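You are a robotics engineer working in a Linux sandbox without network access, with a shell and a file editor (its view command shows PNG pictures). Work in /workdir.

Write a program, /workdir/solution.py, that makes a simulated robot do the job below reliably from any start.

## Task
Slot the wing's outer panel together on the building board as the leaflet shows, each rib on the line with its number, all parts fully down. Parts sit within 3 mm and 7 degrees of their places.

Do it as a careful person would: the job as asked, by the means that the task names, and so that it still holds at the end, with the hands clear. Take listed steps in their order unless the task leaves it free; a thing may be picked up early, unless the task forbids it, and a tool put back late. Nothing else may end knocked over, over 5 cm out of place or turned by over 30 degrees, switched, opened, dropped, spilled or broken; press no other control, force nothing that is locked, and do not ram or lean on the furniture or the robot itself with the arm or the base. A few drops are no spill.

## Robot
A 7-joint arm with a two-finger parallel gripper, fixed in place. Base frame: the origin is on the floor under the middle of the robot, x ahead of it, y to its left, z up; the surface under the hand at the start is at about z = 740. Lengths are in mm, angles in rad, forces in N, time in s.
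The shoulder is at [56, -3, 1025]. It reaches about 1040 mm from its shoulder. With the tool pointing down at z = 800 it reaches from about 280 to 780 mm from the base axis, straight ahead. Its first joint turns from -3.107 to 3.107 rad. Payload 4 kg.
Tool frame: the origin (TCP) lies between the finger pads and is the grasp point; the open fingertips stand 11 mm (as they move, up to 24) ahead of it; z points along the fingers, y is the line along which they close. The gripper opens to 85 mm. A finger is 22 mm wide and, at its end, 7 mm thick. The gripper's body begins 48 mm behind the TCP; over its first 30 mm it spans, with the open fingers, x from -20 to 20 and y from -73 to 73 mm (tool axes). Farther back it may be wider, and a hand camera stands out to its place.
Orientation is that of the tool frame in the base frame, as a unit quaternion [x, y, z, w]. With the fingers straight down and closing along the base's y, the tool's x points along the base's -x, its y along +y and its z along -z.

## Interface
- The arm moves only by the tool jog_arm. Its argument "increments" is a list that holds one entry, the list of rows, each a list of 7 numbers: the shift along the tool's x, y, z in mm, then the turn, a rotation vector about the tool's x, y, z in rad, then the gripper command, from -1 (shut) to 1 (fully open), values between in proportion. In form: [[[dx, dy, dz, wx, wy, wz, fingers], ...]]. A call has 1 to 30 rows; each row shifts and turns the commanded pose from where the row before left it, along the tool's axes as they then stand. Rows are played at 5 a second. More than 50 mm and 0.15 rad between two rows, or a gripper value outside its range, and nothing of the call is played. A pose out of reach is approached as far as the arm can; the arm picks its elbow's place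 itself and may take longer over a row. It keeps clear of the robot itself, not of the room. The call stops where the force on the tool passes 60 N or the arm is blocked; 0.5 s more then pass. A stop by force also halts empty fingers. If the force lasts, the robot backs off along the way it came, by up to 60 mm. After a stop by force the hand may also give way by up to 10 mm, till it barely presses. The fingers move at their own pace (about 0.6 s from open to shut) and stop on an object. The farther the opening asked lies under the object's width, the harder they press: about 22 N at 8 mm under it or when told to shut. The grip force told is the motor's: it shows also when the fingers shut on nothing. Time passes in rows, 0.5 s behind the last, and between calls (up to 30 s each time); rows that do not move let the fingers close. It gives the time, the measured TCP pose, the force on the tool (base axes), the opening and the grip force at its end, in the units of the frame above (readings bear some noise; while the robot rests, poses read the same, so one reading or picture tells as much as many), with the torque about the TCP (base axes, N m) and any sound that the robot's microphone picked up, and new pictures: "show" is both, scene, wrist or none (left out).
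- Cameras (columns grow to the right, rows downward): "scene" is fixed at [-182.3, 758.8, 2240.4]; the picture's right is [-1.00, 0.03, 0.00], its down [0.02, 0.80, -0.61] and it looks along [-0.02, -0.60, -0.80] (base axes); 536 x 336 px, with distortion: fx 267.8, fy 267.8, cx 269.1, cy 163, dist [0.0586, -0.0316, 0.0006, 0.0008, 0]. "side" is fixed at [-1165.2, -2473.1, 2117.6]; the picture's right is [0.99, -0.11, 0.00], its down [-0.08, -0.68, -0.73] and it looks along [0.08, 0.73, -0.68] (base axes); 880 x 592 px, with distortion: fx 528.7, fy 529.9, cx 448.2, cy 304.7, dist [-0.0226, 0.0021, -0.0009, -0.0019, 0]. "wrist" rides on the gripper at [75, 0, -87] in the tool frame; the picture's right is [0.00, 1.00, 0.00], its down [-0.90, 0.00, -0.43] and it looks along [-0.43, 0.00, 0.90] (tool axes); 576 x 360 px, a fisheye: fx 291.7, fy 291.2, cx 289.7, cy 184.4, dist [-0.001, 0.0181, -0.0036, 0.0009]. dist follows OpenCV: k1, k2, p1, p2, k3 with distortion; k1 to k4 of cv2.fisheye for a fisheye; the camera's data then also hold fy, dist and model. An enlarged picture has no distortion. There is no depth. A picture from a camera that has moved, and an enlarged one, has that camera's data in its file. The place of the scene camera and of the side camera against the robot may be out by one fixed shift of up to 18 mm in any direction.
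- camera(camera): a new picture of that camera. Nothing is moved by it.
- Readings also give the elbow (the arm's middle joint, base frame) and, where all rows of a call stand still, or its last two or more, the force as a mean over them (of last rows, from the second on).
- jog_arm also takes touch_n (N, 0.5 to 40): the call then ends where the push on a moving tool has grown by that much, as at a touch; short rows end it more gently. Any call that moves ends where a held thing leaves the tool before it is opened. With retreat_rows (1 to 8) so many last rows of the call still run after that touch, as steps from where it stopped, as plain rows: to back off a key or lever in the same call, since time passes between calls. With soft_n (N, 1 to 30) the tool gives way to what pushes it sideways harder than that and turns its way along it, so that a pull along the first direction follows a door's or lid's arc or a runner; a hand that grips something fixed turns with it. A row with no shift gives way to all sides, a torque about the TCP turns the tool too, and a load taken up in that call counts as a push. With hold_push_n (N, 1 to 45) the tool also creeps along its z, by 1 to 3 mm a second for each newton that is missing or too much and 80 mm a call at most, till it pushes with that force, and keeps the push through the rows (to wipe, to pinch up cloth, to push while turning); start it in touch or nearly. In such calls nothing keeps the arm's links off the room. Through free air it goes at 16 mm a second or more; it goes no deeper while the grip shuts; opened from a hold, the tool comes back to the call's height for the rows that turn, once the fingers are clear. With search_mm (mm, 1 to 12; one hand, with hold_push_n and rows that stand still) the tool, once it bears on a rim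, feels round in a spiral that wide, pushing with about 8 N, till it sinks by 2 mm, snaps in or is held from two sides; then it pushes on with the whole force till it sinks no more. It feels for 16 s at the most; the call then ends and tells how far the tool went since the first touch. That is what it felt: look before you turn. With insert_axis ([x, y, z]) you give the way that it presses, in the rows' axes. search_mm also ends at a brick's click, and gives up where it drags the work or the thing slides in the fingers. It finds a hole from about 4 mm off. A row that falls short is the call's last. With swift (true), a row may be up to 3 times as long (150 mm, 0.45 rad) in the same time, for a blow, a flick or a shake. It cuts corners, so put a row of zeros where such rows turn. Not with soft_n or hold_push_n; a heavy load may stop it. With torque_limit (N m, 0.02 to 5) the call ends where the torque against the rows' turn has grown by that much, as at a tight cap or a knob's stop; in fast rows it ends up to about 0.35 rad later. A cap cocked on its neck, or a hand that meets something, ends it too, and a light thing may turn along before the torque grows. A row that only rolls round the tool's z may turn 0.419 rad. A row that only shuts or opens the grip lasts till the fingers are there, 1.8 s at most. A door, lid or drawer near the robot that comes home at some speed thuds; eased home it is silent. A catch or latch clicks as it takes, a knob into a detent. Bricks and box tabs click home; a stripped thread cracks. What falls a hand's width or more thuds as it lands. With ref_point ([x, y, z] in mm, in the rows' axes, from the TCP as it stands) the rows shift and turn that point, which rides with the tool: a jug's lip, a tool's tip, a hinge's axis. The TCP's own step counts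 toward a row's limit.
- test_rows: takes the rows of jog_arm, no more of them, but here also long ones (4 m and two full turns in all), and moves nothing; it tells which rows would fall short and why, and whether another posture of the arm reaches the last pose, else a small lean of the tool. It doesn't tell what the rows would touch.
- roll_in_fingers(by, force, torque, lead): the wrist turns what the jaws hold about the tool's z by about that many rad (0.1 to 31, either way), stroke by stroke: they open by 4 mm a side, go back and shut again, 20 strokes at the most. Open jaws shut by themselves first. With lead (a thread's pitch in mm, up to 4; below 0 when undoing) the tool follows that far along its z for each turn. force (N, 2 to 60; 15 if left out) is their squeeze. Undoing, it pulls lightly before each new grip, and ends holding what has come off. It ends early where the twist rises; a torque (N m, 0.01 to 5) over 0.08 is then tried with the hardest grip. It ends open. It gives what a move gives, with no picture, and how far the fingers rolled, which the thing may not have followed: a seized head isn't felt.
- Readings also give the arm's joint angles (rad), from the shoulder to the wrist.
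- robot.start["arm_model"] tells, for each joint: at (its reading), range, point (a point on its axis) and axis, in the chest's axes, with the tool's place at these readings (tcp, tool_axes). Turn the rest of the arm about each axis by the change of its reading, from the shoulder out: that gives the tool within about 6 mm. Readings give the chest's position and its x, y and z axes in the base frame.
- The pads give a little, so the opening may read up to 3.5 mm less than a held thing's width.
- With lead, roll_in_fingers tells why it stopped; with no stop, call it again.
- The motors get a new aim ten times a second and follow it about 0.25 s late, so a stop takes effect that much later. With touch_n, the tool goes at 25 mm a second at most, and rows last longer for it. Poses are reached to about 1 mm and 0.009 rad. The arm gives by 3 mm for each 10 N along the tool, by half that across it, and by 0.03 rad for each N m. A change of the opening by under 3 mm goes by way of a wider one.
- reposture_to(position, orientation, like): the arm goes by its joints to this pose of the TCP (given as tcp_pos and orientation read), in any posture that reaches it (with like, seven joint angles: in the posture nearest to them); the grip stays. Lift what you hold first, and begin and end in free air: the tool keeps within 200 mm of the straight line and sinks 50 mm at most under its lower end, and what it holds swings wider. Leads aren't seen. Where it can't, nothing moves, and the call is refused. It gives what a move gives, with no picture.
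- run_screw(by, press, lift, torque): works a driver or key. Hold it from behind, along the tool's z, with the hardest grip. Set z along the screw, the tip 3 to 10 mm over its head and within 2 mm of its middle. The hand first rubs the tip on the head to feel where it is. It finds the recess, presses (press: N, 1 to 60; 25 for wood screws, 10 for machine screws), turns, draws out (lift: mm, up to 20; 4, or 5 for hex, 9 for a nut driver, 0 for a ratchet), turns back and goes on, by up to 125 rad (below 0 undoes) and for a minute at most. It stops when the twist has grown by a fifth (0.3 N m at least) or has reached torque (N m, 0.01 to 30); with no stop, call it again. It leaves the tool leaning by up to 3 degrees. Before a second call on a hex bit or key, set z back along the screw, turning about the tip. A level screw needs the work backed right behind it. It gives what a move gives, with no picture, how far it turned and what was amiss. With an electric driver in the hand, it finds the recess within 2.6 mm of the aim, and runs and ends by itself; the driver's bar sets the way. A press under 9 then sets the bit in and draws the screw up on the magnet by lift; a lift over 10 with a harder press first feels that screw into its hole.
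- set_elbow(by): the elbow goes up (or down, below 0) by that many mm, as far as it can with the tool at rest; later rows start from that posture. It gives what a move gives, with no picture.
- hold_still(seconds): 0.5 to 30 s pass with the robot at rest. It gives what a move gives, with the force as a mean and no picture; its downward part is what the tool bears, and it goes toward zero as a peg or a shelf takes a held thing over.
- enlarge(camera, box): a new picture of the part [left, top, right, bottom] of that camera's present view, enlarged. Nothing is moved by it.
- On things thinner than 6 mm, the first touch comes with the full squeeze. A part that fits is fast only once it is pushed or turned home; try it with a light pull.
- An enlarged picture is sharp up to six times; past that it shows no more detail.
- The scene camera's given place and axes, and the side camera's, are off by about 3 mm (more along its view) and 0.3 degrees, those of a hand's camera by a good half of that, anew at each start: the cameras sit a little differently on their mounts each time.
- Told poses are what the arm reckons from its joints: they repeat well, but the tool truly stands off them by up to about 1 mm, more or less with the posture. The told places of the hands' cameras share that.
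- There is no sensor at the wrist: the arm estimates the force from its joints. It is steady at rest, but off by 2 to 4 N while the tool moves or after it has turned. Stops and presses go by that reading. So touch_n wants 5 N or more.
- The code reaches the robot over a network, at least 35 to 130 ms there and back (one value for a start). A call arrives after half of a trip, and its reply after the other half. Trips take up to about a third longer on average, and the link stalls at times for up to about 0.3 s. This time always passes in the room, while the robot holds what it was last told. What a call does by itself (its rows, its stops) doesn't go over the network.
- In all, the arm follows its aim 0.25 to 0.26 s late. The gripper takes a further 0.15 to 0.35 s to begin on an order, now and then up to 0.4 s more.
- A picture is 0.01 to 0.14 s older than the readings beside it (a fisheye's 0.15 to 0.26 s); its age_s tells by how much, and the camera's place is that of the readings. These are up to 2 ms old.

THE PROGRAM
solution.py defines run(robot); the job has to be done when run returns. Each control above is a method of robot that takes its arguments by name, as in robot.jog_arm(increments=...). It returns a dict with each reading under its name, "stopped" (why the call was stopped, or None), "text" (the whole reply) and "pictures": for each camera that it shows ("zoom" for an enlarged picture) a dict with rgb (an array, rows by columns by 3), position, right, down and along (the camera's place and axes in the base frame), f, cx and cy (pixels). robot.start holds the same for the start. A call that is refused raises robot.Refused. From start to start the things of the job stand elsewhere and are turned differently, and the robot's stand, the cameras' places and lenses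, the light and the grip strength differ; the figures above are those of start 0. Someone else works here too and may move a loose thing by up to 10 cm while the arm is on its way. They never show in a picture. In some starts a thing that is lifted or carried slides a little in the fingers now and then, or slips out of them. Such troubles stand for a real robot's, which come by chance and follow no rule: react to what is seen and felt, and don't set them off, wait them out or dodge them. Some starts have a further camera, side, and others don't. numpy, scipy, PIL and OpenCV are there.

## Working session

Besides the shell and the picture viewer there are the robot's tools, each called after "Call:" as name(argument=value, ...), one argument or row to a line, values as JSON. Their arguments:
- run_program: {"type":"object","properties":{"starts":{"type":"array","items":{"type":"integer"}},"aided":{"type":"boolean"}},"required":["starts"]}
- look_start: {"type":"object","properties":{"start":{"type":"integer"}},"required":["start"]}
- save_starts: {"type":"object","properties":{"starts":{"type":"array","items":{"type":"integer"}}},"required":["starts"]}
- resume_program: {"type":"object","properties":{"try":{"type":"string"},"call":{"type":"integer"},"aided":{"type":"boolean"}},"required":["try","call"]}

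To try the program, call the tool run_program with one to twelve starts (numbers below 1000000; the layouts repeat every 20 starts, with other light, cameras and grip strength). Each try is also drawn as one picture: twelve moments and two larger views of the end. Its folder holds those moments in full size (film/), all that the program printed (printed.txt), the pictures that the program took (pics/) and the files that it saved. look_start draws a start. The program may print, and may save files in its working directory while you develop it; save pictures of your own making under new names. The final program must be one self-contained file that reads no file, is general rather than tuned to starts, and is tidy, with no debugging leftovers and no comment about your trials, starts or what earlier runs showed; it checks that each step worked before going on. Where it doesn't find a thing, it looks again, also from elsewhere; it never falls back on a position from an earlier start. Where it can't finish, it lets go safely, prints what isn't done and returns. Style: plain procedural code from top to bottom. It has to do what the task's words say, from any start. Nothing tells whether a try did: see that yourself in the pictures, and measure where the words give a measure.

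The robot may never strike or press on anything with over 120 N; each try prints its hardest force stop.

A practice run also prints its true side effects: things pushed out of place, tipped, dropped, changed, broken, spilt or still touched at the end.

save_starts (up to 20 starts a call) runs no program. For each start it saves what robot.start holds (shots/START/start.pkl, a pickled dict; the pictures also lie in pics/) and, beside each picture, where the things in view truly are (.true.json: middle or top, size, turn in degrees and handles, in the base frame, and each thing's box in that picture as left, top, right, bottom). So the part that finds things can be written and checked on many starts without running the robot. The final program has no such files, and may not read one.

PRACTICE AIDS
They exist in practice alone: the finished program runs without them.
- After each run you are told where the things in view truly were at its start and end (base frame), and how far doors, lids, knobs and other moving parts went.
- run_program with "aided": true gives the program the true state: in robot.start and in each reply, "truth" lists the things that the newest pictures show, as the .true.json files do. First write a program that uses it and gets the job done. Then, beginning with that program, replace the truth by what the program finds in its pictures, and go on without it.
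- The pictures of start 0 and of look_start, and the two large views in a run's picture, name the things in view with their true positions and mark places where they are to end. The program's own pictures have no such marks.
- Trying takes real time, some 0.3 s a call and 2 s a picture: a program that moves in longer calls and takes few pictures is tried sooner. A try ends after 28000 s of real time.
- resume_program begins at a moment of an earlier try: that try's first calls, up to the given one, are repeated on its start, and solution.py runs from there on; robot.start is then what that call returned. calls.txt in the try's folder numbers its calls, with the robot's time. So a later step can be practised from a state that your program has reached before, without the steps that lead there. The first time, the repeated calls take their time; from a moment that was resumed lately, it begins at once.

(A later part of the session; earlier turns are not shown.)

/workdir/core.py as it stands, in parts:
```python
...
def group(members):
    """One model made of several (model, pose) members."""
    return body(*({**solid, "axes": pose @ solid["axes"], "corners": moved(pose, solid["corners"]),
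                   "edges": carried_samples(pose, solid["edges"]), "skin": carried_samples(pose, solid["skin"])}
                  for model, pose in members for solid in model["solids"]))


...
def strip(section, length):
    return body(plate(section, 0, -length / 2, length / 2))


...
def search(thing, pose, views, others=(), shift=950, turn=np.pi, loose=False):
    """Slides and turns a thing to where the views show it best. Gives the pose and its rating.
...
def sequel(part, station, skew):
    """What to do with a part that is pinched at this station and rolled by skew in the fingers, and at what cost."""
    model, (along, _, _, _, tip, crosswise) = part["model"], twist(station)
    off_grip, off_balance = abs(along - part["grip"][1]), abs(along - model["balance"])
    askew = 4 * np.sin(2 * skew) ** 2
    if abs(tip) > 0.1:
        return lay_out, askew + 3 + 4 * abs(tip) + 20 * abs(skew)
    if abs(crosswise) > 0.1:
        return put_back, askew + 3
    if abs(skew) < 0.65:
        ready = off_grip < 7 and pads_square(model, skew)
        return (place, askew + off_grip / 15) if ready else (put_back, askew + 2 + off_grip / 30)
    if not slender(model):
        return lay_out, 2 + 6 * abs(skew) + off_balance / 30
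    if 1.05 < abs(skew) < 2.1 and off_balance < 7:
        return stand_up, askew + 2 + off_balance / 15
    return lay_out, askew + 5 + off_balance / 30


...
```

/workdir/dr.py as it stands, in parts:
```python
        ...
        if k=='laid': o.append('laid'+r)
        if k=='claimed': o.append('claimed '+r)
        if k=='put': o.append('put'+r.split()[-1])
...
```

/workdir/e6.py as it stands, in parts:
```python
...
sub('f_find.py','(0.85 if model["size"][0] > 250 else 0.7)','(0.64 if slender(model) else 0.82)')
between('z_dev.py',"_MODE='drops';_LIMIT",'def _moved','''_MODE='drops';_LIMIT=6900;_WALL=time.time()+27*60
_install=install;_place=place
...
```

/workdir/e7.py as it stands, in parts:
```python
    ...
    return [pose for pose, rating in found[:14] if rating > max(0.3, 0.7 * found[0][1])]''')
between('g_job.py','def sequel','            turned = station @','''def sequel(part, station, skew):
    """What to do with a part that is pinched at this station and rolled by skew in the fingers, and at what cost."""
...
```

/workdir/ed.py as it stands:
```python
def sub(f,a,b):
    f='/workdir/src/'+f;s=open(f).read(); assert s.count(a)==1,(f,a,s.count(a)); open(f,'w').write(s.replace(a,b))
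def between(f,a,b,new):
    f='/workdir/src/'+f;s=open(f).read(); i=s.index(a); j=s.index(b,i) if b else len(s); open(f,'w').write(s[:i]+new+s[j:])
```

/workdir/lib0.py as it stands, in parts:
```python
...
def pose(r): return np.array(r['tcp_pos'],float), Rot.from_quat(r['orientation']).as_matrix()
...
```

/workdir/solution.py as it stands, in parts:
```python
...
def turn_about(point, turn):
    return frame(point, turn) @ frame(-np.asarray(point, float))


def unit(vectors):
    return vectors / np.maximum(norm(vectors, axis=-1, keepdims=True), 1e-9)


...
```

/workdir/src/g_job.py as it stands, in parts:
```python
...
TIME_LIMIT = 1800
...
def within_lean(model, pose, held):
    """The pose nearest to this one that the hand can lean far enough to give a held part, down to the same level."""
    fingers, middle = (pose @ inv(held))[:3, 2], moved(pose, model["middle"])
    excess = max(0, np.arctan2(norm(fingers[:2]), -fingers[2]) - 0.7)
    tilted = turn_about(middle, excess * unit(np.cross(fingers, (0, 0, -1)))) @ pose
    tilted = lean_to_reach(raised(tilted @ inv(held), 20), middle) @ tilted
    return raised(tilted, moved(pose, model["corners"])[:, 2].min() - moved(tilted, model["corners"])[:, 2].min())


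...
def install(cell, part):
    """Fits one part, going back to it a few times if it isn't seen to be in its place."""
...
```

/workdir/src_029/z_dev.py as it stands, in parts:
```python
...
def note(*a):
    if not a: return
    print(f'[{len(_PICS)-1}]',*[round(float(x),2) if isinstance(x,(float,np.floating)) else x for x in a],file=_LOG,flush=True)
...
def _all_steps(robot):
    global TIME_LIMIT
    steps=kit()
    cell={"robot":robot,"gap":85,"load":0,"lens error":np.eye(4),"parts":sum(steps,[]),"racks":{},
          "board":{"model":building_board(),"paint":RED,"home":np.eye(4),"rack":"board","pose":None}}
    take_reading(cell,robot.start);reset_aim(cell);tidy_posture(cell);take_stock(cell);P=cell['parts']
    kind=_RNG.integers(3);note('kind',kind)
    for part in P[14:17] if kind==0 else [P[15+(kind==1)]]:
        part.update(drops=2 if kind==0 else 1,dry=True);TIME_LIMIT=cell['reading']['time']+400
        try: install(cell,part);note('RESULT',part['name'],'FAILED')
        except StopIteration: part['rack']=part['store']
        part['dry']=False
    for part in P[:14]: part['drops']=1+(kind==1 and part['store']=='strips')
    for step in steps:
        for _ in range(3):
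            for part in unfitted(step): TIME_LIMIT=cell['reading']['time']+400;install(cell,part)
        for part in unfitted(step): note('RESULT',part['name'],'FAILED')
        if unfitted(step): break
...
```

```bash
cd /workdir && cat runs/0{15,24,26}*/notes.txt >/dev/null; grep -H "\] held" runs/0{15,24,26}*/notes.txt | python3 -c "
import sys,re
n=0
for l in sys.stdin:
    m=re.search(r'\] held (.*?) \[(.*?)\]',l)
    if m:
        n+=1;v=[float(x) for x in m.group(2).split()]
        if abs(v[2])>1.5 or abs(v[4])>15 or abs(v[0])>2 or float(l.split()[-1])<0.45: print(re.sub(' +',' ',l.strip()[5:130]).replace('/notes.txt',''))
print(n)
" | head -50; for r in 026_start103 026_start108 024_start74 015_start37; do grep -m1 -B3 -A1 "TROUBLE trailing" runs/$r/notes.txt | cut -c1-220; done
```

```text
015_start19:[61] held servo tray [-1. 0.1 -2.9 -1.2 -2.2 -1.3] 1.0
015_start37:[37] held trailing edge [-0. 0.2 -1.6 -6.3 -5. -1.4] 1.0
026_start114:[45] held rib 5 [-3.2 0. 0.1 2.1 0.1 -1. ] 0.89
471
[27] grasp [ 0.6  0.3 -0.8] 0 [ 0.  0. -1.  0.] 28
[27] EVENT 216.7 stopped in row 10: the held thing left the tool; the command [305.2, 667.2, 822.5] 12.0 [1.4, 0.2, 0.4] {}
[27] SHORT [ 0.7 -0.1  0.7  2.2  3.5 -6.2]
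[27] TROUBLE trailing edge lost 216.7 [305.2, 667.2, 822.5] 12.0
[27] TRUTH []
[27] grasp [-0.1 -0.6 -0.6] 0 [ 0.  0. -1.  0.] 28
[27] EVENT 207.1 stopped in row 10: the held thing left the tool; the command [479.2, 693.2, 834.1] 12.0 [-1.2, 0.4, -1.4] {}
[27] SHORT [ 0.2  0.9 -8.2 -6.5  8.4 -0.5]
[27] TROUBLE trailing edge lost 207.1 [479.2, 693.2, 834.1] 12.0
[27] TRUTH []
[30] grasp [-0.4  0.5 -0.9] 0 [ 0.  0. -1.  0.] 28
[30] EVENT 221.5 stopped in row 9: the held thing left the tool; the commande [478.7, 621.2, 846.0] 11.9 [2.9, -0.6, -1.2] {}
[30] SHORT [ -1.6  -6.1 -21.  -31.2  11.4  -1.5]
[30] TROUBLE trailing edge lost 221.5 [478.7, 621.2, 846.0] 11.9
[30] TRUTH [('trailing edge', [479.0, 617.0, 767.0], -47.0, 10)]
[24] grasp [ 0.1  0.6 -1. ] 0 [ 0.  0. -1.  0.] 28
[24] EVENT 195.1 stopped in row 7: the held thing left the tool; the commande [394.5, 476.1, 845.8] 12.1 [0.0, 0.1, 0.2] {}
[24] SHORT [  -5.9 -122.6  -21.6    3.4    2.4  -19.2]
[24] TROUBLE trailing edge lost 195.1 [394.5, 476.1, 845.8] 12.1
[24] TRUTH [('trailing edge', [373.0, 458.0, 775.0], -83.0, 8)]
```

```bash
cd /workdir && python3 - <<'E'
from ed import *
sub('g_job.py','''    tilted = turn_about(middle, excess * unit(np.cross(fingers, (0, 0, -1)))) @ pose
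''','''    axis = np.cross(fingers, (0, 0, -1)) @ pose[:3, :3] * (model["size"][0], 30, 30)  # a long part is rolled, not tipped
    tilted = pose @ turn_about(model["middle"], excess * unit(axis))
''')
between('z_dev.py',"    kind=_RNG.integers(3)","    for step in steps:",'''    kind=_RNG.integers(3);note('kind',kind)
    for part in [P[14:17],P[17:19],[]][kind]:
        part.update(drops=2 if kind==1 else 1,dry=True);TIME_LIMIT=cell['reading']['time']+300
        try: install(cell,part);note('RESULT',part['name'],'FAILED')
        except StopIteration: part['rack']=part['store']
        part['dry']=False
    for part in P[:14]: part['drops']=3 if part is P[3] else int(kind==2 or part['store']=='ribs')
''')
s=open('dr.py').read()
s=s.replace("if k=='claimed'","if k in('reared','drawn'): o.append(k+r[:30])\n        if k=='claimed'")
open('dr.py','w').write(s)
E
./build.sh; sed -n '/def _all_steps/,/def _moved/p' solution.py
```

```text
def _all_steps(robot):
    global TIME_LIMIT
    steps=kit()
    cell={"robot":robot,"gap":85,"load":0,"lens error":np.eye(4),"parts":sum(steps,[]),"racks":{},
          "board":{"model":building_board(),"paint":RED,"home":np.eye(4),"rack":"board","pose":None}}
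    take_reading(cell,robot.start);reset_aim(cell);tidy_posture(cell);take_stock(cell);P=cell['parts']
    kind=_RNG.integers(3);note('kind',kind)
    for part in [P[14:17],P[17:19],[]][kind]:
        part.update(drops=2 if kind==1 else 1,dry=True);TIME_LIMIT=cell['reading']['time']+300
        try: install(cell,part);note('RESULT',part['name'],'FAILED')
        except StopIteration: part['rack']=part['store']
        part['dry']=False
    for part in P[:14]: part['drops']=3 if part is P[3] else int(kind==2 or part['store']=='ribs')
    for step in steps:
        for _ in range(3):
            for part in unfitted(step): TIME_LIMIT=cell['reading']['time']+400;install(cell,part)
        for part in unfitted(step): note('RESULT',part['name'],'FAILED')
        if unfitted(step): break
def _moved(cell,part):
```

Call:
run_program(
  starts=[141,142,143,144,145,148,155,156,157,158,159,154],
  aided=true,
)

```text
start 141: the program ran to its end; ended at 774 s after 405 calls; force stops 0; side effects: none; picture: runs/030_start141/film.png
truly, at the start (base frame, mm): main spar middle [232.0, 386.0, 761.0], turned -43.0 degrees; thin spar cap middle [247.0, 402.0, 754.0], turned -43.0 degrees; leading edge middle [263.0, 419.0, 758.0], turned -43.0 degrees; rear spar middle [279.0, 436.0, 758.0], turned -43.0 degrees; trailing edge middle [298.0, 457.0, 757.0], turned -43.0 degrees; top spar middle [317.0, 476.0, 755.0], turned -43.0 degrees; wing rib middle [622.0, 384.0, 761.0], turned -53.0 degrees; wing rib middle [636.0, 359.0, 761.0], turned -53.0 degrees; wing rib middle [659.0, 342.0, 761.0], turned -53.0 degrees; wing rib middle [672.0, 316.0, 761.0], turned -53.0 degrees; wing rib middle [685.0, 291.0, 761.0], turned -53.0 degrees; wing rib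 middle [708.0, 274.0, 761.0], turned -53.0 degrees; wing rib middle [722.0, 249.0, 761.0], turned -53.0 degrees; wing rib middle [743.0, 230.0, 761.0], turned -53.0 degrees; wing rib middle [754.0, 203.0, 761.0], turned -53.0 degrees; wing rib middle [774.0, 183.0, 761.0], turned -53.0 degrees
truly, at the end (base frame, mm): main spar middle [378.0, 554.0, 764.0], turned -45.0 degrees; thin spar cap middle [227.0, 379.0, 754.0], turned -43.0 degrees; leading edge middle [349.0, 524.0, 761.0], turned -43.0 degrees; rear spar middle [422.0, 598.0, 761.0], turned -45.0 degrees; trailing edge middle [462.0, 638.0, 760.0], turned -50.0 degrees; top spar middle [296.0, 454.0, 755.0], turned -43.0 degrees; wing rib middle [622.0, 385.0, 761.0], turned -53.0 degrees; wing rib middle [636.0, 360.0, 761.0], turned -53.0 degrees; wing rib middle [279.0, 710.0, 769.0], turned -45.0 degrees; wing rib middle [671.0, 317.0, 761.0], turned -53.0 degrees; wing rib middle [685.0, 292.0, 761.0], turned -53.0 degrees; wing rib middle [708.0, 274.0, 761.0], turned -53.0 degrees; wing rib middle [721.0, 250.0, 761.0], turned -53.0 degrees; wing rib middle [544.0, 521.0, 766.0], turned 40.0 degrees; wing rib middle [754.0, 204.0, 761.0], turned -53.0 degrees; wing rib middle [774.0, 184.0, 761.0], turned -53.0 degrees

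start 142: the program ran to its end; ended at 813 s after 397 calls; force stops 0; side effects: none; picture: runs/030_start142/film.png
truly, at the start (base frame, mm): main spar middle [289.0, 195.0, 761.0], turned -91.0 degrees; thin spar cap middle [311.0, 195.0, 754.0], turned -91.0 degrees; leading edge middle [334.0, 195.0, 758.0], turned -91.0 degrees; rear spar middle [358.0, 194.0, 758.0], turned -91.0 degrees; trailing edge middle [386.0, 193.0, 757.0], turned -91.0 degrees; top spar middle [413.0, 193.0, 755.0], turned -91.0 degrees; wing rib middle [507.0, -104.0, 761.0], turned -80.0 degrees; wing rib middle [507.0, -133.0, 761.0], turned -80.0 degrees; wing rib middle [520.0, -159.0, 761.0], turned -80.0 degrees; wing rib middle [519.0, -187.0, 761.0], turned -80.0 degrees; wing rib middle [519.0, -216.0, 761.0], turned -80.0 degrees; wing rib middle [531.0, -242.0, 761.0], turned -80.0 degrees; wing rib middle [532.0, -270.0, 761.0], turned -80.0 degrees; wing rib middle [542.0, -297.0, 761.0], turned -80.0 degrees; wing rib middle [539.0, -326.0, 761.0], turned -80.0 degrees; wing rib middle [548.0, -353.0, 761.0], turned -80.0 degrees
truly, at the end (base frame, mm): main spar middle [509.0, 175.0, 764.0], turned -90.0 degrees; thin spar cap middle [307.0, 194.0, 754.0], turned -88.0 degrees; leading edge middle [466.0, 175.0, 761.0], turned -88.0 degrees; rear spar middle [571.0, 174.0, 761.0], turned -90.0 degrees; trailing edge middle [381.0, 194.0, 759.0], turned -89.0 degrees; top spar middle [408.0, 197.0, 755.0], turned -88.0 degrees; wing rib middle [507.0, -104.0, 761.0], turned -80.0 degrees; wing rib middle [507.0, -133.0, 761.0], turned -80.0 degrees; wing rib middle [520.0, -159.0, 761.0], turned -80.0 degrees; wing rib middle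 [519.0, -187.0, 761.0], turned -80.0 degrees; wing rib middle [519.0, -216.0, 761.0], turned -80.0 degrees; wing rib middle [531.0, -242.0, 761.0], turned -80.0 degrees; wing rib middle [532.0, -270.0, 761.0], turned -80.0 degrees; wing rib middle [542.0, -297.0, 761.0], turned -80.0 degrees; wing rib middle [539.0, -326.0, 761.0], turned -80.0 degrees; wing rib middle [548.0, -353.0, 761.0], turned -80.0 degrees

start 143: the program ran to its end; ended at 856 s after 403 calls; force stops 0; side effects: none; picture: runs/030_start143/film.png
truly, at the start (base frame, mm): main spar middle [43.0, 438.0, 761.0], turned -43.0 degrees; thin spar cap middle [58.0, 454.0, 754.0], turned -43.0 degrees; leading edge middle [74.0, 471.0, 758.0], turned -43.0 degrees; rear spar middle [90.0, 489.0, 758.0], turned -43.0 degrees; trailing edge middle [109.0, 509.0, 757.0], turned -43.0 degrees; top spar middle [127.0, 529.0, 755.0], turned -43.0 degrees; wing rib middle [405.0, 455.0, 761.0], turned -55.0 degrees; wing rib middle [418.0, 429.0, 761.0], turned -55.0 degrees; wing rib middle [440.0, 411.0, 761.0], turned -55.0 degrees; wing rib middle [452.0, 385.0, 761.0], turned -55.0 degrees; wing rib middle [464.0, 359.0, 761.0], turned -55.0 degrees; wing rib middle [486.0, 341.0, 761.0], turned -55.0 degrees; wing rib middle [499.0, 315.0, 761.0], turned -55.0 degrees; wing rib middle [520.0, 296.0, 761.0], turned -55.0 degrees; wing rib middle [529.0, 268.0, 761.0], turned -55.0 degrees; wing rib middle [549.0, 248.0, 761.0], turned -55.0 degrees
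truly, at the end (base frame, mm): main spar middle [202.0, 589.0, 764.0], turned -45.0 degrees; thin spar cap middle [62.0, 462.0, 754.0], turned -44.0 degrees; leading edge middle [172.0, 560.0, 761.0], turned -43.0 degrees; rear spar middle [245.0, 633.0, 761.0], turned -45.0 degrees; trailing edge middle [112.0, 510.0, 759.0], turned -42.0 degrees; top spar middle [133.0, 535.0, 755.0], turned -44.0 degrees; wing rib middle [405.0, 455.0, 761.0], turned -55.0 degrees; wing rib middle [418.0, 429.0, 761.0], turned -55.0 degrees; wing rib middle [440.0, 411.0, 761.0], turned -55.0 degrees; wing rib middle [452.0, 385.0, 761.0], turned -55.0 degrees; wing rib middle [464.0, 359.0, 761.0], turned -55.0 degrees; wing rib middle [486.0, 341.0, 761.0], turned -55.0 degrees; wing rib middle [499.0, 315.0, 761.0], turned -55.0 degrees; wing rib middle [520.0, 296.0, 761.0], turned -55.0 degrees; wing rib middle [529.0, 268.0, 761.0], turned -55.0 degrees; wing rib middle [549.0, 248.0, 761.0], turned -55.0 degrees

start 144: the program ran to its end; ended at 729 s after 303 calls; force stops 0; side effects: none; picture: runs/030_start144/film.png
truly, at the start (base frame, mm): main spar middle [169.0, 326.0, 761.0], turned -45.0 degrees; thin spar cap middle [185.0, 341.0, 754.0], turned -45.0 degrees; leading edge middle [201.0, 357.0, 758.0], turned -45.0 degrees; rear spar middle [218.0, 375.0, 758.0], turned -45.0 degrees; trailing edge middle [237.0, 394.0, 757.0], turned -45.0 degrees; top spar middle [257.0, 414.0, 755.0], turned -45.0 degrees; wing rib middle [511.0, 299.0, 761.0], turned -43.0 degrees; wing rib middle [528.0, 277.0, 761.0], turned -43.0 degrees; wing rib middle [554.0, 263.0, 761.0], turned -43.0 degrees; wing rib middle [571.0, 240.0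, 761.0], turned -43.0 degrees; wing rib middle [588.0, 218.0, 761.0], turned -43.0 degrees; wing rib middle [614.0, 205.0, 761.0], turned -43.0 degrees; wing rib middle [632.0, 183.0, 761.0], turned -43.0 degrees; wing rib middle [656.0, 168.0, 761.0], turned -43.0 degrees; wing rib middle [672.0, 143.0, 761.0], turned -43.0 degrees; wing rib middle [695.0, 127.0, 761.0], turned -43.0 degrees
truly, at the end (base frame, mm): main spar middle [307.0, 483.0, 764.0], turned -45.0 degrees; thin spar cap middle [184.0, 341.0, 754.0], turned -45.0 degrees; leading edge middle [278.0, 454.0, 761.0], turned -43.0 degrees; rear spar middle [351.0, 527.0, 761.0], turned -45.0 degrees; trailing edge middle [381.0, 532.0, 764.0], turned -47.0 degrees; top spar middle [257.0, 413.0, 755.0], turned -45.0 degrees; wing rib middle [511.0, 299.0, 761.0], turned -43.0 degrees; wing rib middle [528.0, 277.0, 761.0], turned -43.0 degrees; wing rib middle [554.0, 263.0, 761.0], turned -43.0 degrees; wing rib middle [571.0, 240.0, 761.0], turned -43.0 degrees; wing rib middle [588.0, 218.0, 761.0], turned -43.0 degrees; wing rib middle [614.0, 205.0, 761.0], turned -43.0 degrees; wing rib middle [632.0, 183.0, 761.0], turned -43.0 degrees; wing rib middle [656.0, 168.0, 761.0], turned -43.0 degrees; wing rib middle [672.0, 143.0, 761.0], turned -43.0 degrees; wing rib middle [695.0, 127.0, 761.0], turned -43.0 degrees

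start 145: the program ran to its end; ended at 782 s after 322 calls; force stops 0; side effects: none; picture: runs/030_start145/film.png
truly, at the start (base frame, mm): main spar middle [112.0, 435.0, 761.0], turned -45.0 degrees; thin spar cap middle [128.0, 450.0, 754.0], turned -45.0 degrees; leading edge middle [144.0, 466.0, 758.0], turned -45.0 degrees; rear spar middle [161.0, 483.0, 758.0], turned -45.0 degrees; trailing edge middle [181.0, 503.0, 757.0], turned -45.0 degrees; top spar middle [200.0, 522.0, 755.0], turned -45.0 degrees; wing rib middle [500.0, 458.0, 761.0], turned -59.0 degrees; wing rib middle [511.0, 431.0, 761.0], turned -59.0 degrees; wing rib middle [532.0, 411.0, 761.0], turned -59.0 degrees; wing rib middle [542.0, 385.0, 761.0], turned -59.0 degrees; wing rib middle [552.0, 358.0, 761.0], turned -59.0 degrees; wing rib middle [574.0, 338.0, 761.0], turned -59.0 degrees; wing rib middle [584.0, 312.0, 761.0], turned -59.0 degrees; wing rib middle [603.0, 291.0, 761.0], turned -59.0 degrees; wing rib middle [611.0, 263.0, 761.0], turned -59.0 degrees; wing rib middle [630.0, 241.0, 761.0], turned -59.0 degrees
truly, at the end (base frame, mm): main spar middle [272.0, 589.0, 764.0], turned -45.0 degrees; thin spar cap middle [140.0, 468.0, 754.0], turned -48.0 degrees; leading edge middle [158.0, 474.0, 762.0], turned -45.0 degrees; rear spar middle [316.0, 633.0, 761.0], turned -45.0 degrees; trailing edge middle [208.0, 534.0, 762.0], turned -48.0 degrees; top spar middle [216.0, 536.0, 755.0], turned -48.0 degrees; wing rib middle [500.0, 458.0, 761.0], turned -59.0 degrees; wing rib middle [511.0, 431.0, 761.0], turned -59.0 degrees; wing rib middle [532.0, 411.0, 761.0], turned -59.0 degrees; wing rib middle [542.0, 385.0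, 761.0], turned -59.0 degrees; wing rib middle [552.0, 358.0, 761.0], turned -59.0 degrees; wing rib middle [574.0, 338.0, 761.0], turned -59.0 degrees; wing rib middle [584.0, 312.0, 761.0], turned -59.0 degrees; wing rib middle [603.0, 291.0, 761.0], turned -59.0 degrees; wing rib middle [611.0, 263.0, 761.0], turned -59.0 degrees; wing rib middle [630.0, 241.0, 761.0], turned -59.0 degrees

start 148: the program ran to its end; ended at 759 s after 358 calls; force stops 0; side effects: none; picture: runs/030_start148/film.png
truly, at the start (base frame, mm): main spar middle [253.0, 454.0, 761.0], turned -44.0 degrees; thin spar cap middle [269.0, 470.0, 754.0], turned -44.0 degrees; leading edge middle [285.0, 486.0, 758.0], turned -44.0 degrees; rear spar middle [302.0, 503.0, 758.0], turned -44.0 degrees; trailing edge middle [321.0, 523.0, 757.0], turned -44.0 degrees; top spar middle [340.0, 543.0, 755.0], turned -44.0 degrees; wing rib middle [609.0, 445.0, 761.0], turned -53.0 degrees; wing rib middle [622.0, 419.0, 761.0], turned -53.0 degrees; wing rib middle [645.0, 402.0, 761.0], turned -53.0 degrees; wing rib middle [658.0, 376.0, 761.0], turned -53.0 degrees; wing rib middle [671.0, 351.0, 761.0], turned -53.0 degrees; wing rib middle [694.0, 333.0, 761.0], turned -53.0 degrees; wing rib middle [707.0, 308.0, 761.0], turned -53.0 degrees; wing rib middle [728.0, 289.0, 761.0], turned -53.0 degrees; wing rib middle [739.0, 262.0, 761.0], turned -53.0 degrees; wing rib middle [759.0, 242.0, 761.0], turned -53.0 degrees
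truly, at the end (base frame, mm): main spar middle [378.0, 624.0, 764.0], turned -45.0 degrees; thin spar cap middle [242.0, 503.0, 754.0], turned -44.0 degrees; leading edge middle [255.0, 517.0, 760.0], turned -42.0 degrees; rear spar middle [422.0, 668.0, 761.0], turned -45.0 degrees; trailing edge middle [456.0, 676.0, 764.0], turned -48.0 degrees; top spar middle [313.0, 576.0, 755.0], turned -45.0 degrees; wing rib middle [609.0, 445.0, 761.0], turned -53.0 degrees; wing rib middle [622.0, 419.0, 761.0], turned -53.0 degrees; wing rib middle [645.0, 402.0, 761.0], turned -53.0 degrees; wing rib middle [658.0, 376.0, 761.0], turned -53.0 degrees; wing rib middle [671.0, 351.0, 761.0], turned -53.0 degrees; wing rib middle [694.0, 333.0, 761.0], turned -53.0 degrees; wing rib middle [707.0, 308.0, 761.0], turned -53.0 degrees; wing rib middle [728.0, 289.0, 761.0], turned -53.0 degrees; wing rib middle [739.0, 262.0, 761.0], turned -53.0 degrees; wing rib middle [759.0, 242.0, 761.0], turned -53.0 degrees

start 155: the program ran to its end; ended at 676 s after 325 calls; force stops 0; side effects: none; picture: runs/030_start155/film.png
truly, at the start (base frame, mm): main spar middle [193.0, 433.0, 761.0], turned -43.0 degrees; thin spar cap middle [209.0, 449.0, 754.0], turned -43.0 degrees; leading edge middle [224.0, 466.0, 758.0], turned -43.0 degrees; rear spar middle [241.0, 483.0, 758.0], turned -43.0 degrees; trailing edge middle [260.0, 503.0, 757.0], turned -43.0 degrees; top spar middle [279.0, 523.0, 755.0], turned -43.0 degrees; wing rib middle [562.0, 407.0, 761.0], turned -41.0 degrees; wing rib middle [580.0, 386.0, 761.0], turned -41.0 degrees; wing rib middle [607.0, 373.0, 761.0], turned -41.0 degrees; wing rib middle [624.0, 351.0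, 761.0], turned -41.0 degrees; wing rib middle [642.0, 329.0, 761.0], turned -41.0 degrees; wing rib middle [669.0, 316.0, 761.0], turned -41.0 degrees; wing rib middle [687.0, 295.0, 761.0], turned -41.0 degrees; wing rib middle [712.0, 281.0, 761.0], turned -41.0 degrees; wing rib middle [728.0, 256.0, 761.0], turned -41.0 degrees; wing rib middle [752.0, 241.0, 761.0], turned -41.0 degrees
truly, at the end (base frame, mm): main spar middle [344.0, 589.0, 764.0], turned -45.0 degrees; thin spar cap middle [204.0, 442.0, 754.0], turned -42.0 degrees; leading edge middle [313.0, 560.0, 761.0], turned -43.0 degrees; rear spar middle [387.0, 633.0, 761.0], turned -45.0 degrees; trailing edge middle [421.0, 641.0, 764.0], turned -49.0 degrees; top spar middle [272.0, 518.0, 755.0], turned -42.0 degrees; wing rib middle [562.0, 407.0, 761.0], turned -41.0 degrees; wing rib middle [580.0, 386.0, 761.0], turned -41.0 degrees; wing rib middle [607.0, 373.0, 761.0], turned -41.0 degrees; wing rib middle [624.0, 351.0, 761.0], turned -41.0 degrees; wing rib middle [642.0, 329.0, 761.0], turned -41.0 degrees; wing rib middle [669.0, 316.0, 761.0], turned -41.0 degrees; wing rib middle [687.0, 295.0, 761.0], turned -41.0 degrees; wing rib middle [712.0, 281.0, 761.0], turned -41.0 degrees; wing rib middle [728.0, 256.0, 761.0], turned -41.0 degrees; wing rib middle [752.0, 241.0, 761.0], turned -41.0 degrees

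start 156: the program ran to its end; ended at 718 s after 297 calls; force stops 0; side effects: none; picture: runs/030_start156/film.png
truly, at the start (base frame, mm): main spar middle [127.0, 427.0, 761.0], turned -47.0 degrees; thin spar cap middle [143.0, 442.0, 754.0], turned -47.0 degrees; leading edge middle [160.0, 458.0, 758.0], turned -47.0 degrees; rear spar middle [178.0, 474.0, 758.0], turned -47.0 degrees; trailing edge middle [198.0, 493.0, 757.0], turned -47.0 degrees; top spar middle [218.0, 512.0, 755.0], turned -47.0 degrees; wing rib middle [501.0, 357.0, 761.0], turned -31.0 degrees; wing rib middle [523.0, 339.0, 761.0], turned -31.0 degrees; wing rib middle [551.0, 331.0, 761.0], turned -31.0 degrees; wing rib middle [572.0, 312.0, 761.0], turned -31.0 degrees; wing rib middle [593.0, 294.0, 761.0], turned -31.0 degrees; wing rib middle [621.0, 286.0, 761.0], turned -31.0 degrees; wing rib middle [643.0, 268.0, 761.0], turned -31.0 degrees; wing rib middle [670.0, 258.0, 761.0], turned -31.0 degrees; wing rib middle [690.0, 237.0, 761.0], turned -31.0 degrees; wing rib middle [716.0, 226.0, 761.0], turned -31.0 degrees
truly, at the end (base frame, mm): main spar middle [307.0, 554.0, 764.0], turned -45.0 degrees; thin spar cap middle [143.0, 442.0, 754.0], turned -47.0 degrees; leading edge middle [278.0, 524.0, 761.0], turned -43.0 degrees; rear spar middle [352.0, 598.0, 761.0], turned -45.0 degrees; trailing edge middle [381.0, 601.0, 764.0], turned -46.0 degrees; top spar middle [217.0, 511.0, 755.0], turned -47.0 degrees; wing rib middle [501.0, 358.0, 761.0], turned -31.0 degrees; wing rib middle [523.0, 339.0, 761.0], turned -31.0 degrees; wing rib middle [551.0, 331.0, 761.0], turned -31.0 degrees; wing rib middle [572.0, 312.0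, 761.0], turned -31.0 degrees; wing rib middle [593.0, 294.0, 761.0], turned -31.0 degrees; wing rib middle [621.0, 286.0, 761.0], turned -31.0 degrees; wing rib middle [643.0, 268.0, 761.0], turned -31.0 degrees; wing rib middle [670.0, 258.0, 761.0], turned -31.0 degrees; wing rib middle [690.0, 237.0, 761.0], turned -31.0 degrees; wing rib middle [716.0, 226.0, 761.0], turned -31.0 degrees

start 157: the program ran to its end; ended at 518 s after 190 calls; force stops 0; side effects: none; picture: runs/030_start157/film.png
truly, at the start (base frame, mm): main spar middle [234.0, 317.0, 761.0], turned -48.0 degrees; thin spar cap middle [250.0, 332.0, 754.0], turned -48.0 degrees; leading edge middle [267.0, 348.0, 758.0], turned -48.0 degrees; rear spar middle [285.0, 364.0, 758.0], turned -48.0 degrees; trailing edge middle [306.0, 382.0, 757.0], turned -48.0 degrees; top spar middle [326.0, 401.0, 755.0], turned -48.0 degrees; wing rib middle [587.0, 326.0, 761.0], turned -46.0 degrees; wing rib middle [604.0, 302.0, 761.0], turned -46.0 degrees; wing rib middle [629.0, 288.0, 761.0], turned -46.0 degrees; wing rib middle [644.0, 263.0, 761.0], turned -46.0 degrees; wing rib middle [660.0, 240.0, 761.0], turned -46.0 degrees; wing rib middle [685.0, 225.0, 761.0], turned -46.0 degrees; wing rib middle [701.0, 202.0, 761.0], turned -46.0 degrees; wing rib middle [725.0, 186.0, 761.0], turned -46.0 degrees; wing rib middle [739.0, 160.0, 761.0], turned -46.0 degrees; wing rib middle [761.0, 143.0, 761.0], turned -46.0 degrees
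truly, at the end (base frame, mm): main spar middle [234.0, 317.0, 761.0], turned -48.0 degrees; thin spar cap middle [250.0, 331.0, 754.0], turned -48.0 degrees; leading edge middle [267.0, 347.0, 758.0], turned -48.0 degrees; rear spar middle [285.0, 364.0, 758.0], turned -48.0 degrees; trailing edge middle [306.0, 382.0, 757.0], turned -48.0 degrees; top spar middle [326.0, 400.0, 755.0], turned -48.0 degrees; wing rib middle [588.0, 326.0, 761.0], turned -46.0 degrees; wing rib middle [602.0, 304.0, 761.0], turned -46.0 degrees; wing rib middle [628.0, 288.0, 761.0], turned -46.0 degrees; wing rib middle [644.0, 264.0, 761.0], turned -46.0 degrees; wing rib middle [660.0, 240.0, 761.0], turned -46.0 degrees; wing rib middle [685.0, 225.0, 761.0], turned -46.0 degrees; wing rib middle [701.0, 202.0, 761.0], turned -46.0 degrees; wing rib middle [725.0, 186.0, 761.0], turned -46.0 degrees; wing rib middle [739.0, 160.0, 761.0], turned -46.0 degrees; wing rib middle [761.0, 143.0, 761.0], turned -46.0 degrees

start 158: the program ran to its end; ended at 831 s after 418 calls; force stops 0; side effects: none; picture: runs/030_start158/film.png
truly, at the start (base frame, mm): main spar middle [194.0, 301.0, 761.0], turned -45.0 degrees; thin spar cap middle [210.0, 316.0, 754.0], turned -45.0 degrees; leading edge middle [226.0, 332.0, 758.0], turned -45.0 degrees; rear spar middle [243.0, 349.0, 758.0], turned -45.0 degrees; trailing edge middle [263.0, 369.0, 757.0], turned -45.0 degrees; top spar middle [282.0, 388.0, 755.0], turned -45.0 degrees; wing rib middle [554.0, 244.0, 761.0], turned -40.0 degrees; wing rib middle [573.0, 223.0, 761.0], turned -40.0 degrees; wing rib middle [599.0, 211.0, 761.0], turned -40.0 degrees; wing rib middle [617.0, 189.0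, 761.0], turned -40.0 degrees; wing rib middle [636.0, 167.0, 761.0], turned -40.0 degrees; wing rib middle [662.0, 155.0, 761.0], turned -40.0 degrees; wing rib middle [681.0, 134.0, 761.0], turned -40.0 degrees; wing rib middle [706.0, 120.0, 761.0], turned -40.0 degrees; wing rib middle [722.0, 96.0, 761.0], turned -40.0 degrees; wing rib middle [747.0, 82.0, 761.0], turned -40.0 degrees
truly, at the end (base frame, mm): main spar middle [343.0, 448.0, 764.0], turned -45.0 degrees; thin spar cap middle [217.0, 320.0, 754.0], turned -44.0 degrees; leading edge middle [313.0, 418.0, 761.0], turned -43.0 degrees; rear spar middle [387.0, 492.0, 761.0], turned -45.0 degrees; trailing edge middle [426.0, 532.0, 760.0], turned -50.0 degrees; top spar middle [287.0, 395.0, 755.0], turned -44.0 degrees; wing rib middle [553.0, 245.0, 761.0], turned -40.0 degrees; wing rib middle [572.0, 223.0, 761.0], turned -40.0 degrees; wing rib middle [549.0, 315.0, 741.0], turned 143.0 degrees; wing rib middle [616.0, 189.0, 761.0], turned -40.0 degrees; wing rib middle [635.0, 168.0, 761.0], turned -40.0 degrees; wing rib middle [661.0, 156.0, 761.0], turned -40.0 degrees; wing rib middle [680.0, 134.0, 761.0], turned -40.0 degrees; wing rib middle [705.0, 121.0, 761.0], turned -40.0 degrees; wing rib middle [722.0, 97.0, 761.0], turned -40.0 degrees; wing rib middle [746.0, 82.0, 761.0], turned -40.0 degrees

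start 159: the program ran to its end; ended at 799 s after 387 calls; force stops 0; side effects: none; picture: runs/030_start159/film.png
truly, at the start (base frame, mm): main spar middle [292.0, 253.0, 761.0], turned -91.0 degrees; thin spar cap middle [314.0, 253.0, 754.0], turned -91.0 degrees; leading edge middle [337.0, 252.0, 758.0], turned -91.0 degrees; rear spar middle [361.0, 252.0, 758.0], turned -91.0 degrees; trailing edge middle [389.0, 251.0, 757.0], turned -91.0 degrees; top spar middle [416.0, 251.0, 755.0], turned -91.0 degrees; wing rib middle [544.0, -71.0, 761.0], turned -90.0 degrees; wing rib middle [539.0, -99.0, 761.0], turned -90.0 degrees; wing rib middle [547.0, -127.0, 761.0], turned -90.0 degrees; wing rib middle [541.0, -155.0, 761.0], turned -90.0 degrees; wing rib middle [536.0, -183.0, 761.0], turned -90.0 degrees; wing rib middle [544.0, -211.0, 761.0], turned -90.0 degrees; wing rib middle [539.0, -239.0, 761.0], turned -90.0 degrees; wing rib middle [545.0, -267.0, 761.0], turned -90.0 degrees; wing rib middle [537.0, -295.0, 761.0], turned -90.0 degrees; wing rib middle [541.0, -323.0, 761.0], turned -90.0 degrees
truly, at the end (base frame, mm): main spar middle [509.0, 225.0, 764.0], turned -90.0 degrees; thin spar cap middle [314.0, 254.0, 754.0], turned -91.0 degrees; leading edge middle [467.0, 225.0, 761.0], turned -88.0 degrees; rear spar middle [571.0, 224.0, 761.0], turned -90.0 degrees; trailing edge middle [394.0, 252.0, 757.0], turned -90.0 degrees; top spar middle [418.0, 252.0, 758.0], turned -90.0 degrees; wing rib middle [544.0, -71.0, 761.0], turned -90.0 degrees; wing rib middle [539.0, -99.0, 761.0], turned -90.0 degrees; wing rib middle [547.0, -127.0, 761.0], turned -90.0 degrees; wing rib middle [541.0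, -155.0, 761.0], turned -90.0 degrees; wing rib middle [536.0, -183.0, 761.0], turned -90.0 degrees; wing rib middle [544.0, -211.0, 761.0], turned -90.0 degrees; wing rib middle [539.0, -239.0, 761.0], turned -90.0 degrees; wing rib middle [545.0, -267.0, 761.0], turned -90.0 degrees; wing rib middle [537.0, -295.0, 761.0], turned -90.0 degrees; wing rib middle [541.0, -323.0, 761.0], turned -90.0 degrees

start 154: the program ran to its end; ended at 660 s after 327 calls; force stops 0; side effects: none; picture: runs/030_start154/film.png
truly, at the start (base frame, mm): main spar middle [265.0, 361.0, 761.0], turned -46.0 degrees; thin spar cap middle [281.0, 377.0, 754.0], turned -46.0 degrees; leading edge middle [298.0, 393.0, 758.0], turned -46.0 degrees; rear spar middle [315.0, 409.0, 758.0], turned -46.0 degrees; trailing edge middle [335.0, 429.0, 757.0], turned -46.0 degrees; top spar middle [355.0, 447.0, 755.0], turned -46.0 degrees; wing rib middle [597.0, 381.0, 761.0], turned -38.0 degrees; wing rib middle [617.0, 361.0, 761.0], turned -38.0 degrees; wing rib middle [644.0, 349.0, 761.0], turned -38.0 degrees; wing rib middle [662.0, 328.0, 761.0], turned -38.0 degrees; wing rib middle [682.0, 307.0, 761.0], turned -38.0 degrees; wing rib middle [709.0, 296.0, 761.0], turned -38.0 degrees; wing rib middle [728.0, 275.0, 761.0], turned -38.0 degrees; wing rib middle [753.0, 263.0, 761.0], turned -38.0 degrees; wing rib middle [771.0, 239.0, 761.0], turned -38.0 degrees; wing rib middle [796.0, 226.0, 761.0], turned -38.0 degrees
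truly, at the end (base frame, mm): main spar middle [378.0, 553.0, 764.0], turned -45.0 degrees; thin spar cap middle [312.0, 357.0, 754.0], turned -47.0 degrees; leading edge middle [348.0, 524.0, 761.0], turned -43.0 degrees; rear spar middle [422.0, 597.0, 761.0], turned -45.0 degrees; trailing edge middle [366.0, 408.0, 757.0], turned -47.0 degrees; top spar middle [387.0, 427.0, 755.0], turned -47.0 degrees; wing rib middle [592.0, 384.0, 761.0], turned -38.0 degrees; wing rib middle [615.0, 362.0, 761.0], turned -38.0 degrees; wing rib middle [642.0, 354.0, 761.0], turned -38.0 degrees; wing rib middle [659.0, 330.0, 761.0], turned -38.0 degrees; wing rib middle [678.0, 310.0, 761.0], turned -38.0 degrees; wing rib middle [705.0, 298.0, 761.0], turned -38.0 degrees; wing rib middle [725.0, 278.0, 761.0], turned -38.0 degrees; wing rib middle [750.0, 265.0, 761.0], turned -38.0 degrees; wing rib middle [767.0, 242.0, 761.0], turned -38.0 degrees; wing rib middle [792.0, 228.0, 761.0], turned -38.0 degrees
```

```bash
cd /workdir; cp -r src src_030; python3 dr.py 030 | sed 's/short//g; s/put_back/PB/g; s/lay_out/LO/g; s/DROP L lost/DROP/g;s/DROP lost/DROP/g'
```

```text
== 030_start141 
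   [15]brace: DROP G(-0.3 place x-20 z7 sk0.0) put-0.26 => brace ok
   [17]servo tray: DROP [21]S(z741 p-0 r-0 a0.87) G(-0.0 place x0 z-2 sk0.0) put-0.73 => servo tray ok
   [22]servo: DROP G(-0.0 place x0 z18 sk0.0) put-0.5 => servo ok
   [24]main spar: seat-2.95
   [36]trailing edge: DROP [41]S(z746 p1 r-163 a0.78) nofree
   [43]thin spar cap: [48]S(z749 p1 r-149 a0.76) G(0.8 LO x-20 z5 sk3.1) laid-3.95 0.42 -2.23 [53]S(z766 p3 r3 a0.89) G(-0.3 place x0 z-2 sk-0.0) DROP [58]S(z772 p3 r4 a0.87) G(-0.1 place x0 z-2 sk-0.1) DROP [63]S(z776 p-4 r3 a0.83) G(0.5 place x0 z-2 sk-0.0) seat0.17
   [67]rib 1: DROP [71]S(z760 p0 r0 a0) ? hunt0.78 [75]S(z766 p4 r-90 a0.66) G(-1.0 stand_up x30 z14 sk1.6) [76]flipped2.9 put-0.46 G(-0.6 place x25 z8 sk-0.0) seat-0.01
   [80]rib 2: DROP limit END[81]
== 030_start142 
   [19]brace: DROP [23]S(z747 p-0 r0 a0.88) G(-0.0 place x-20 z7 sk-0.0) put-0.87 => brace ok
   [24]servo tray: DROP [28]S(z752 p0 r-19 a0.81) G(0.7 PB x-1 z-6 sk0.1) put-3.33 [32]S(z756 p0 r-0 a0.77) G(-0.2 place x0 z-4 sk0.0) put-2.41 => servo tray okTraceback (most recent call last):
  File "/workdir/dr.py", line 15, in <module>
    if max(nums(B[0]))<35:pass
                ~^^^
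IndexError: list index out of range
```

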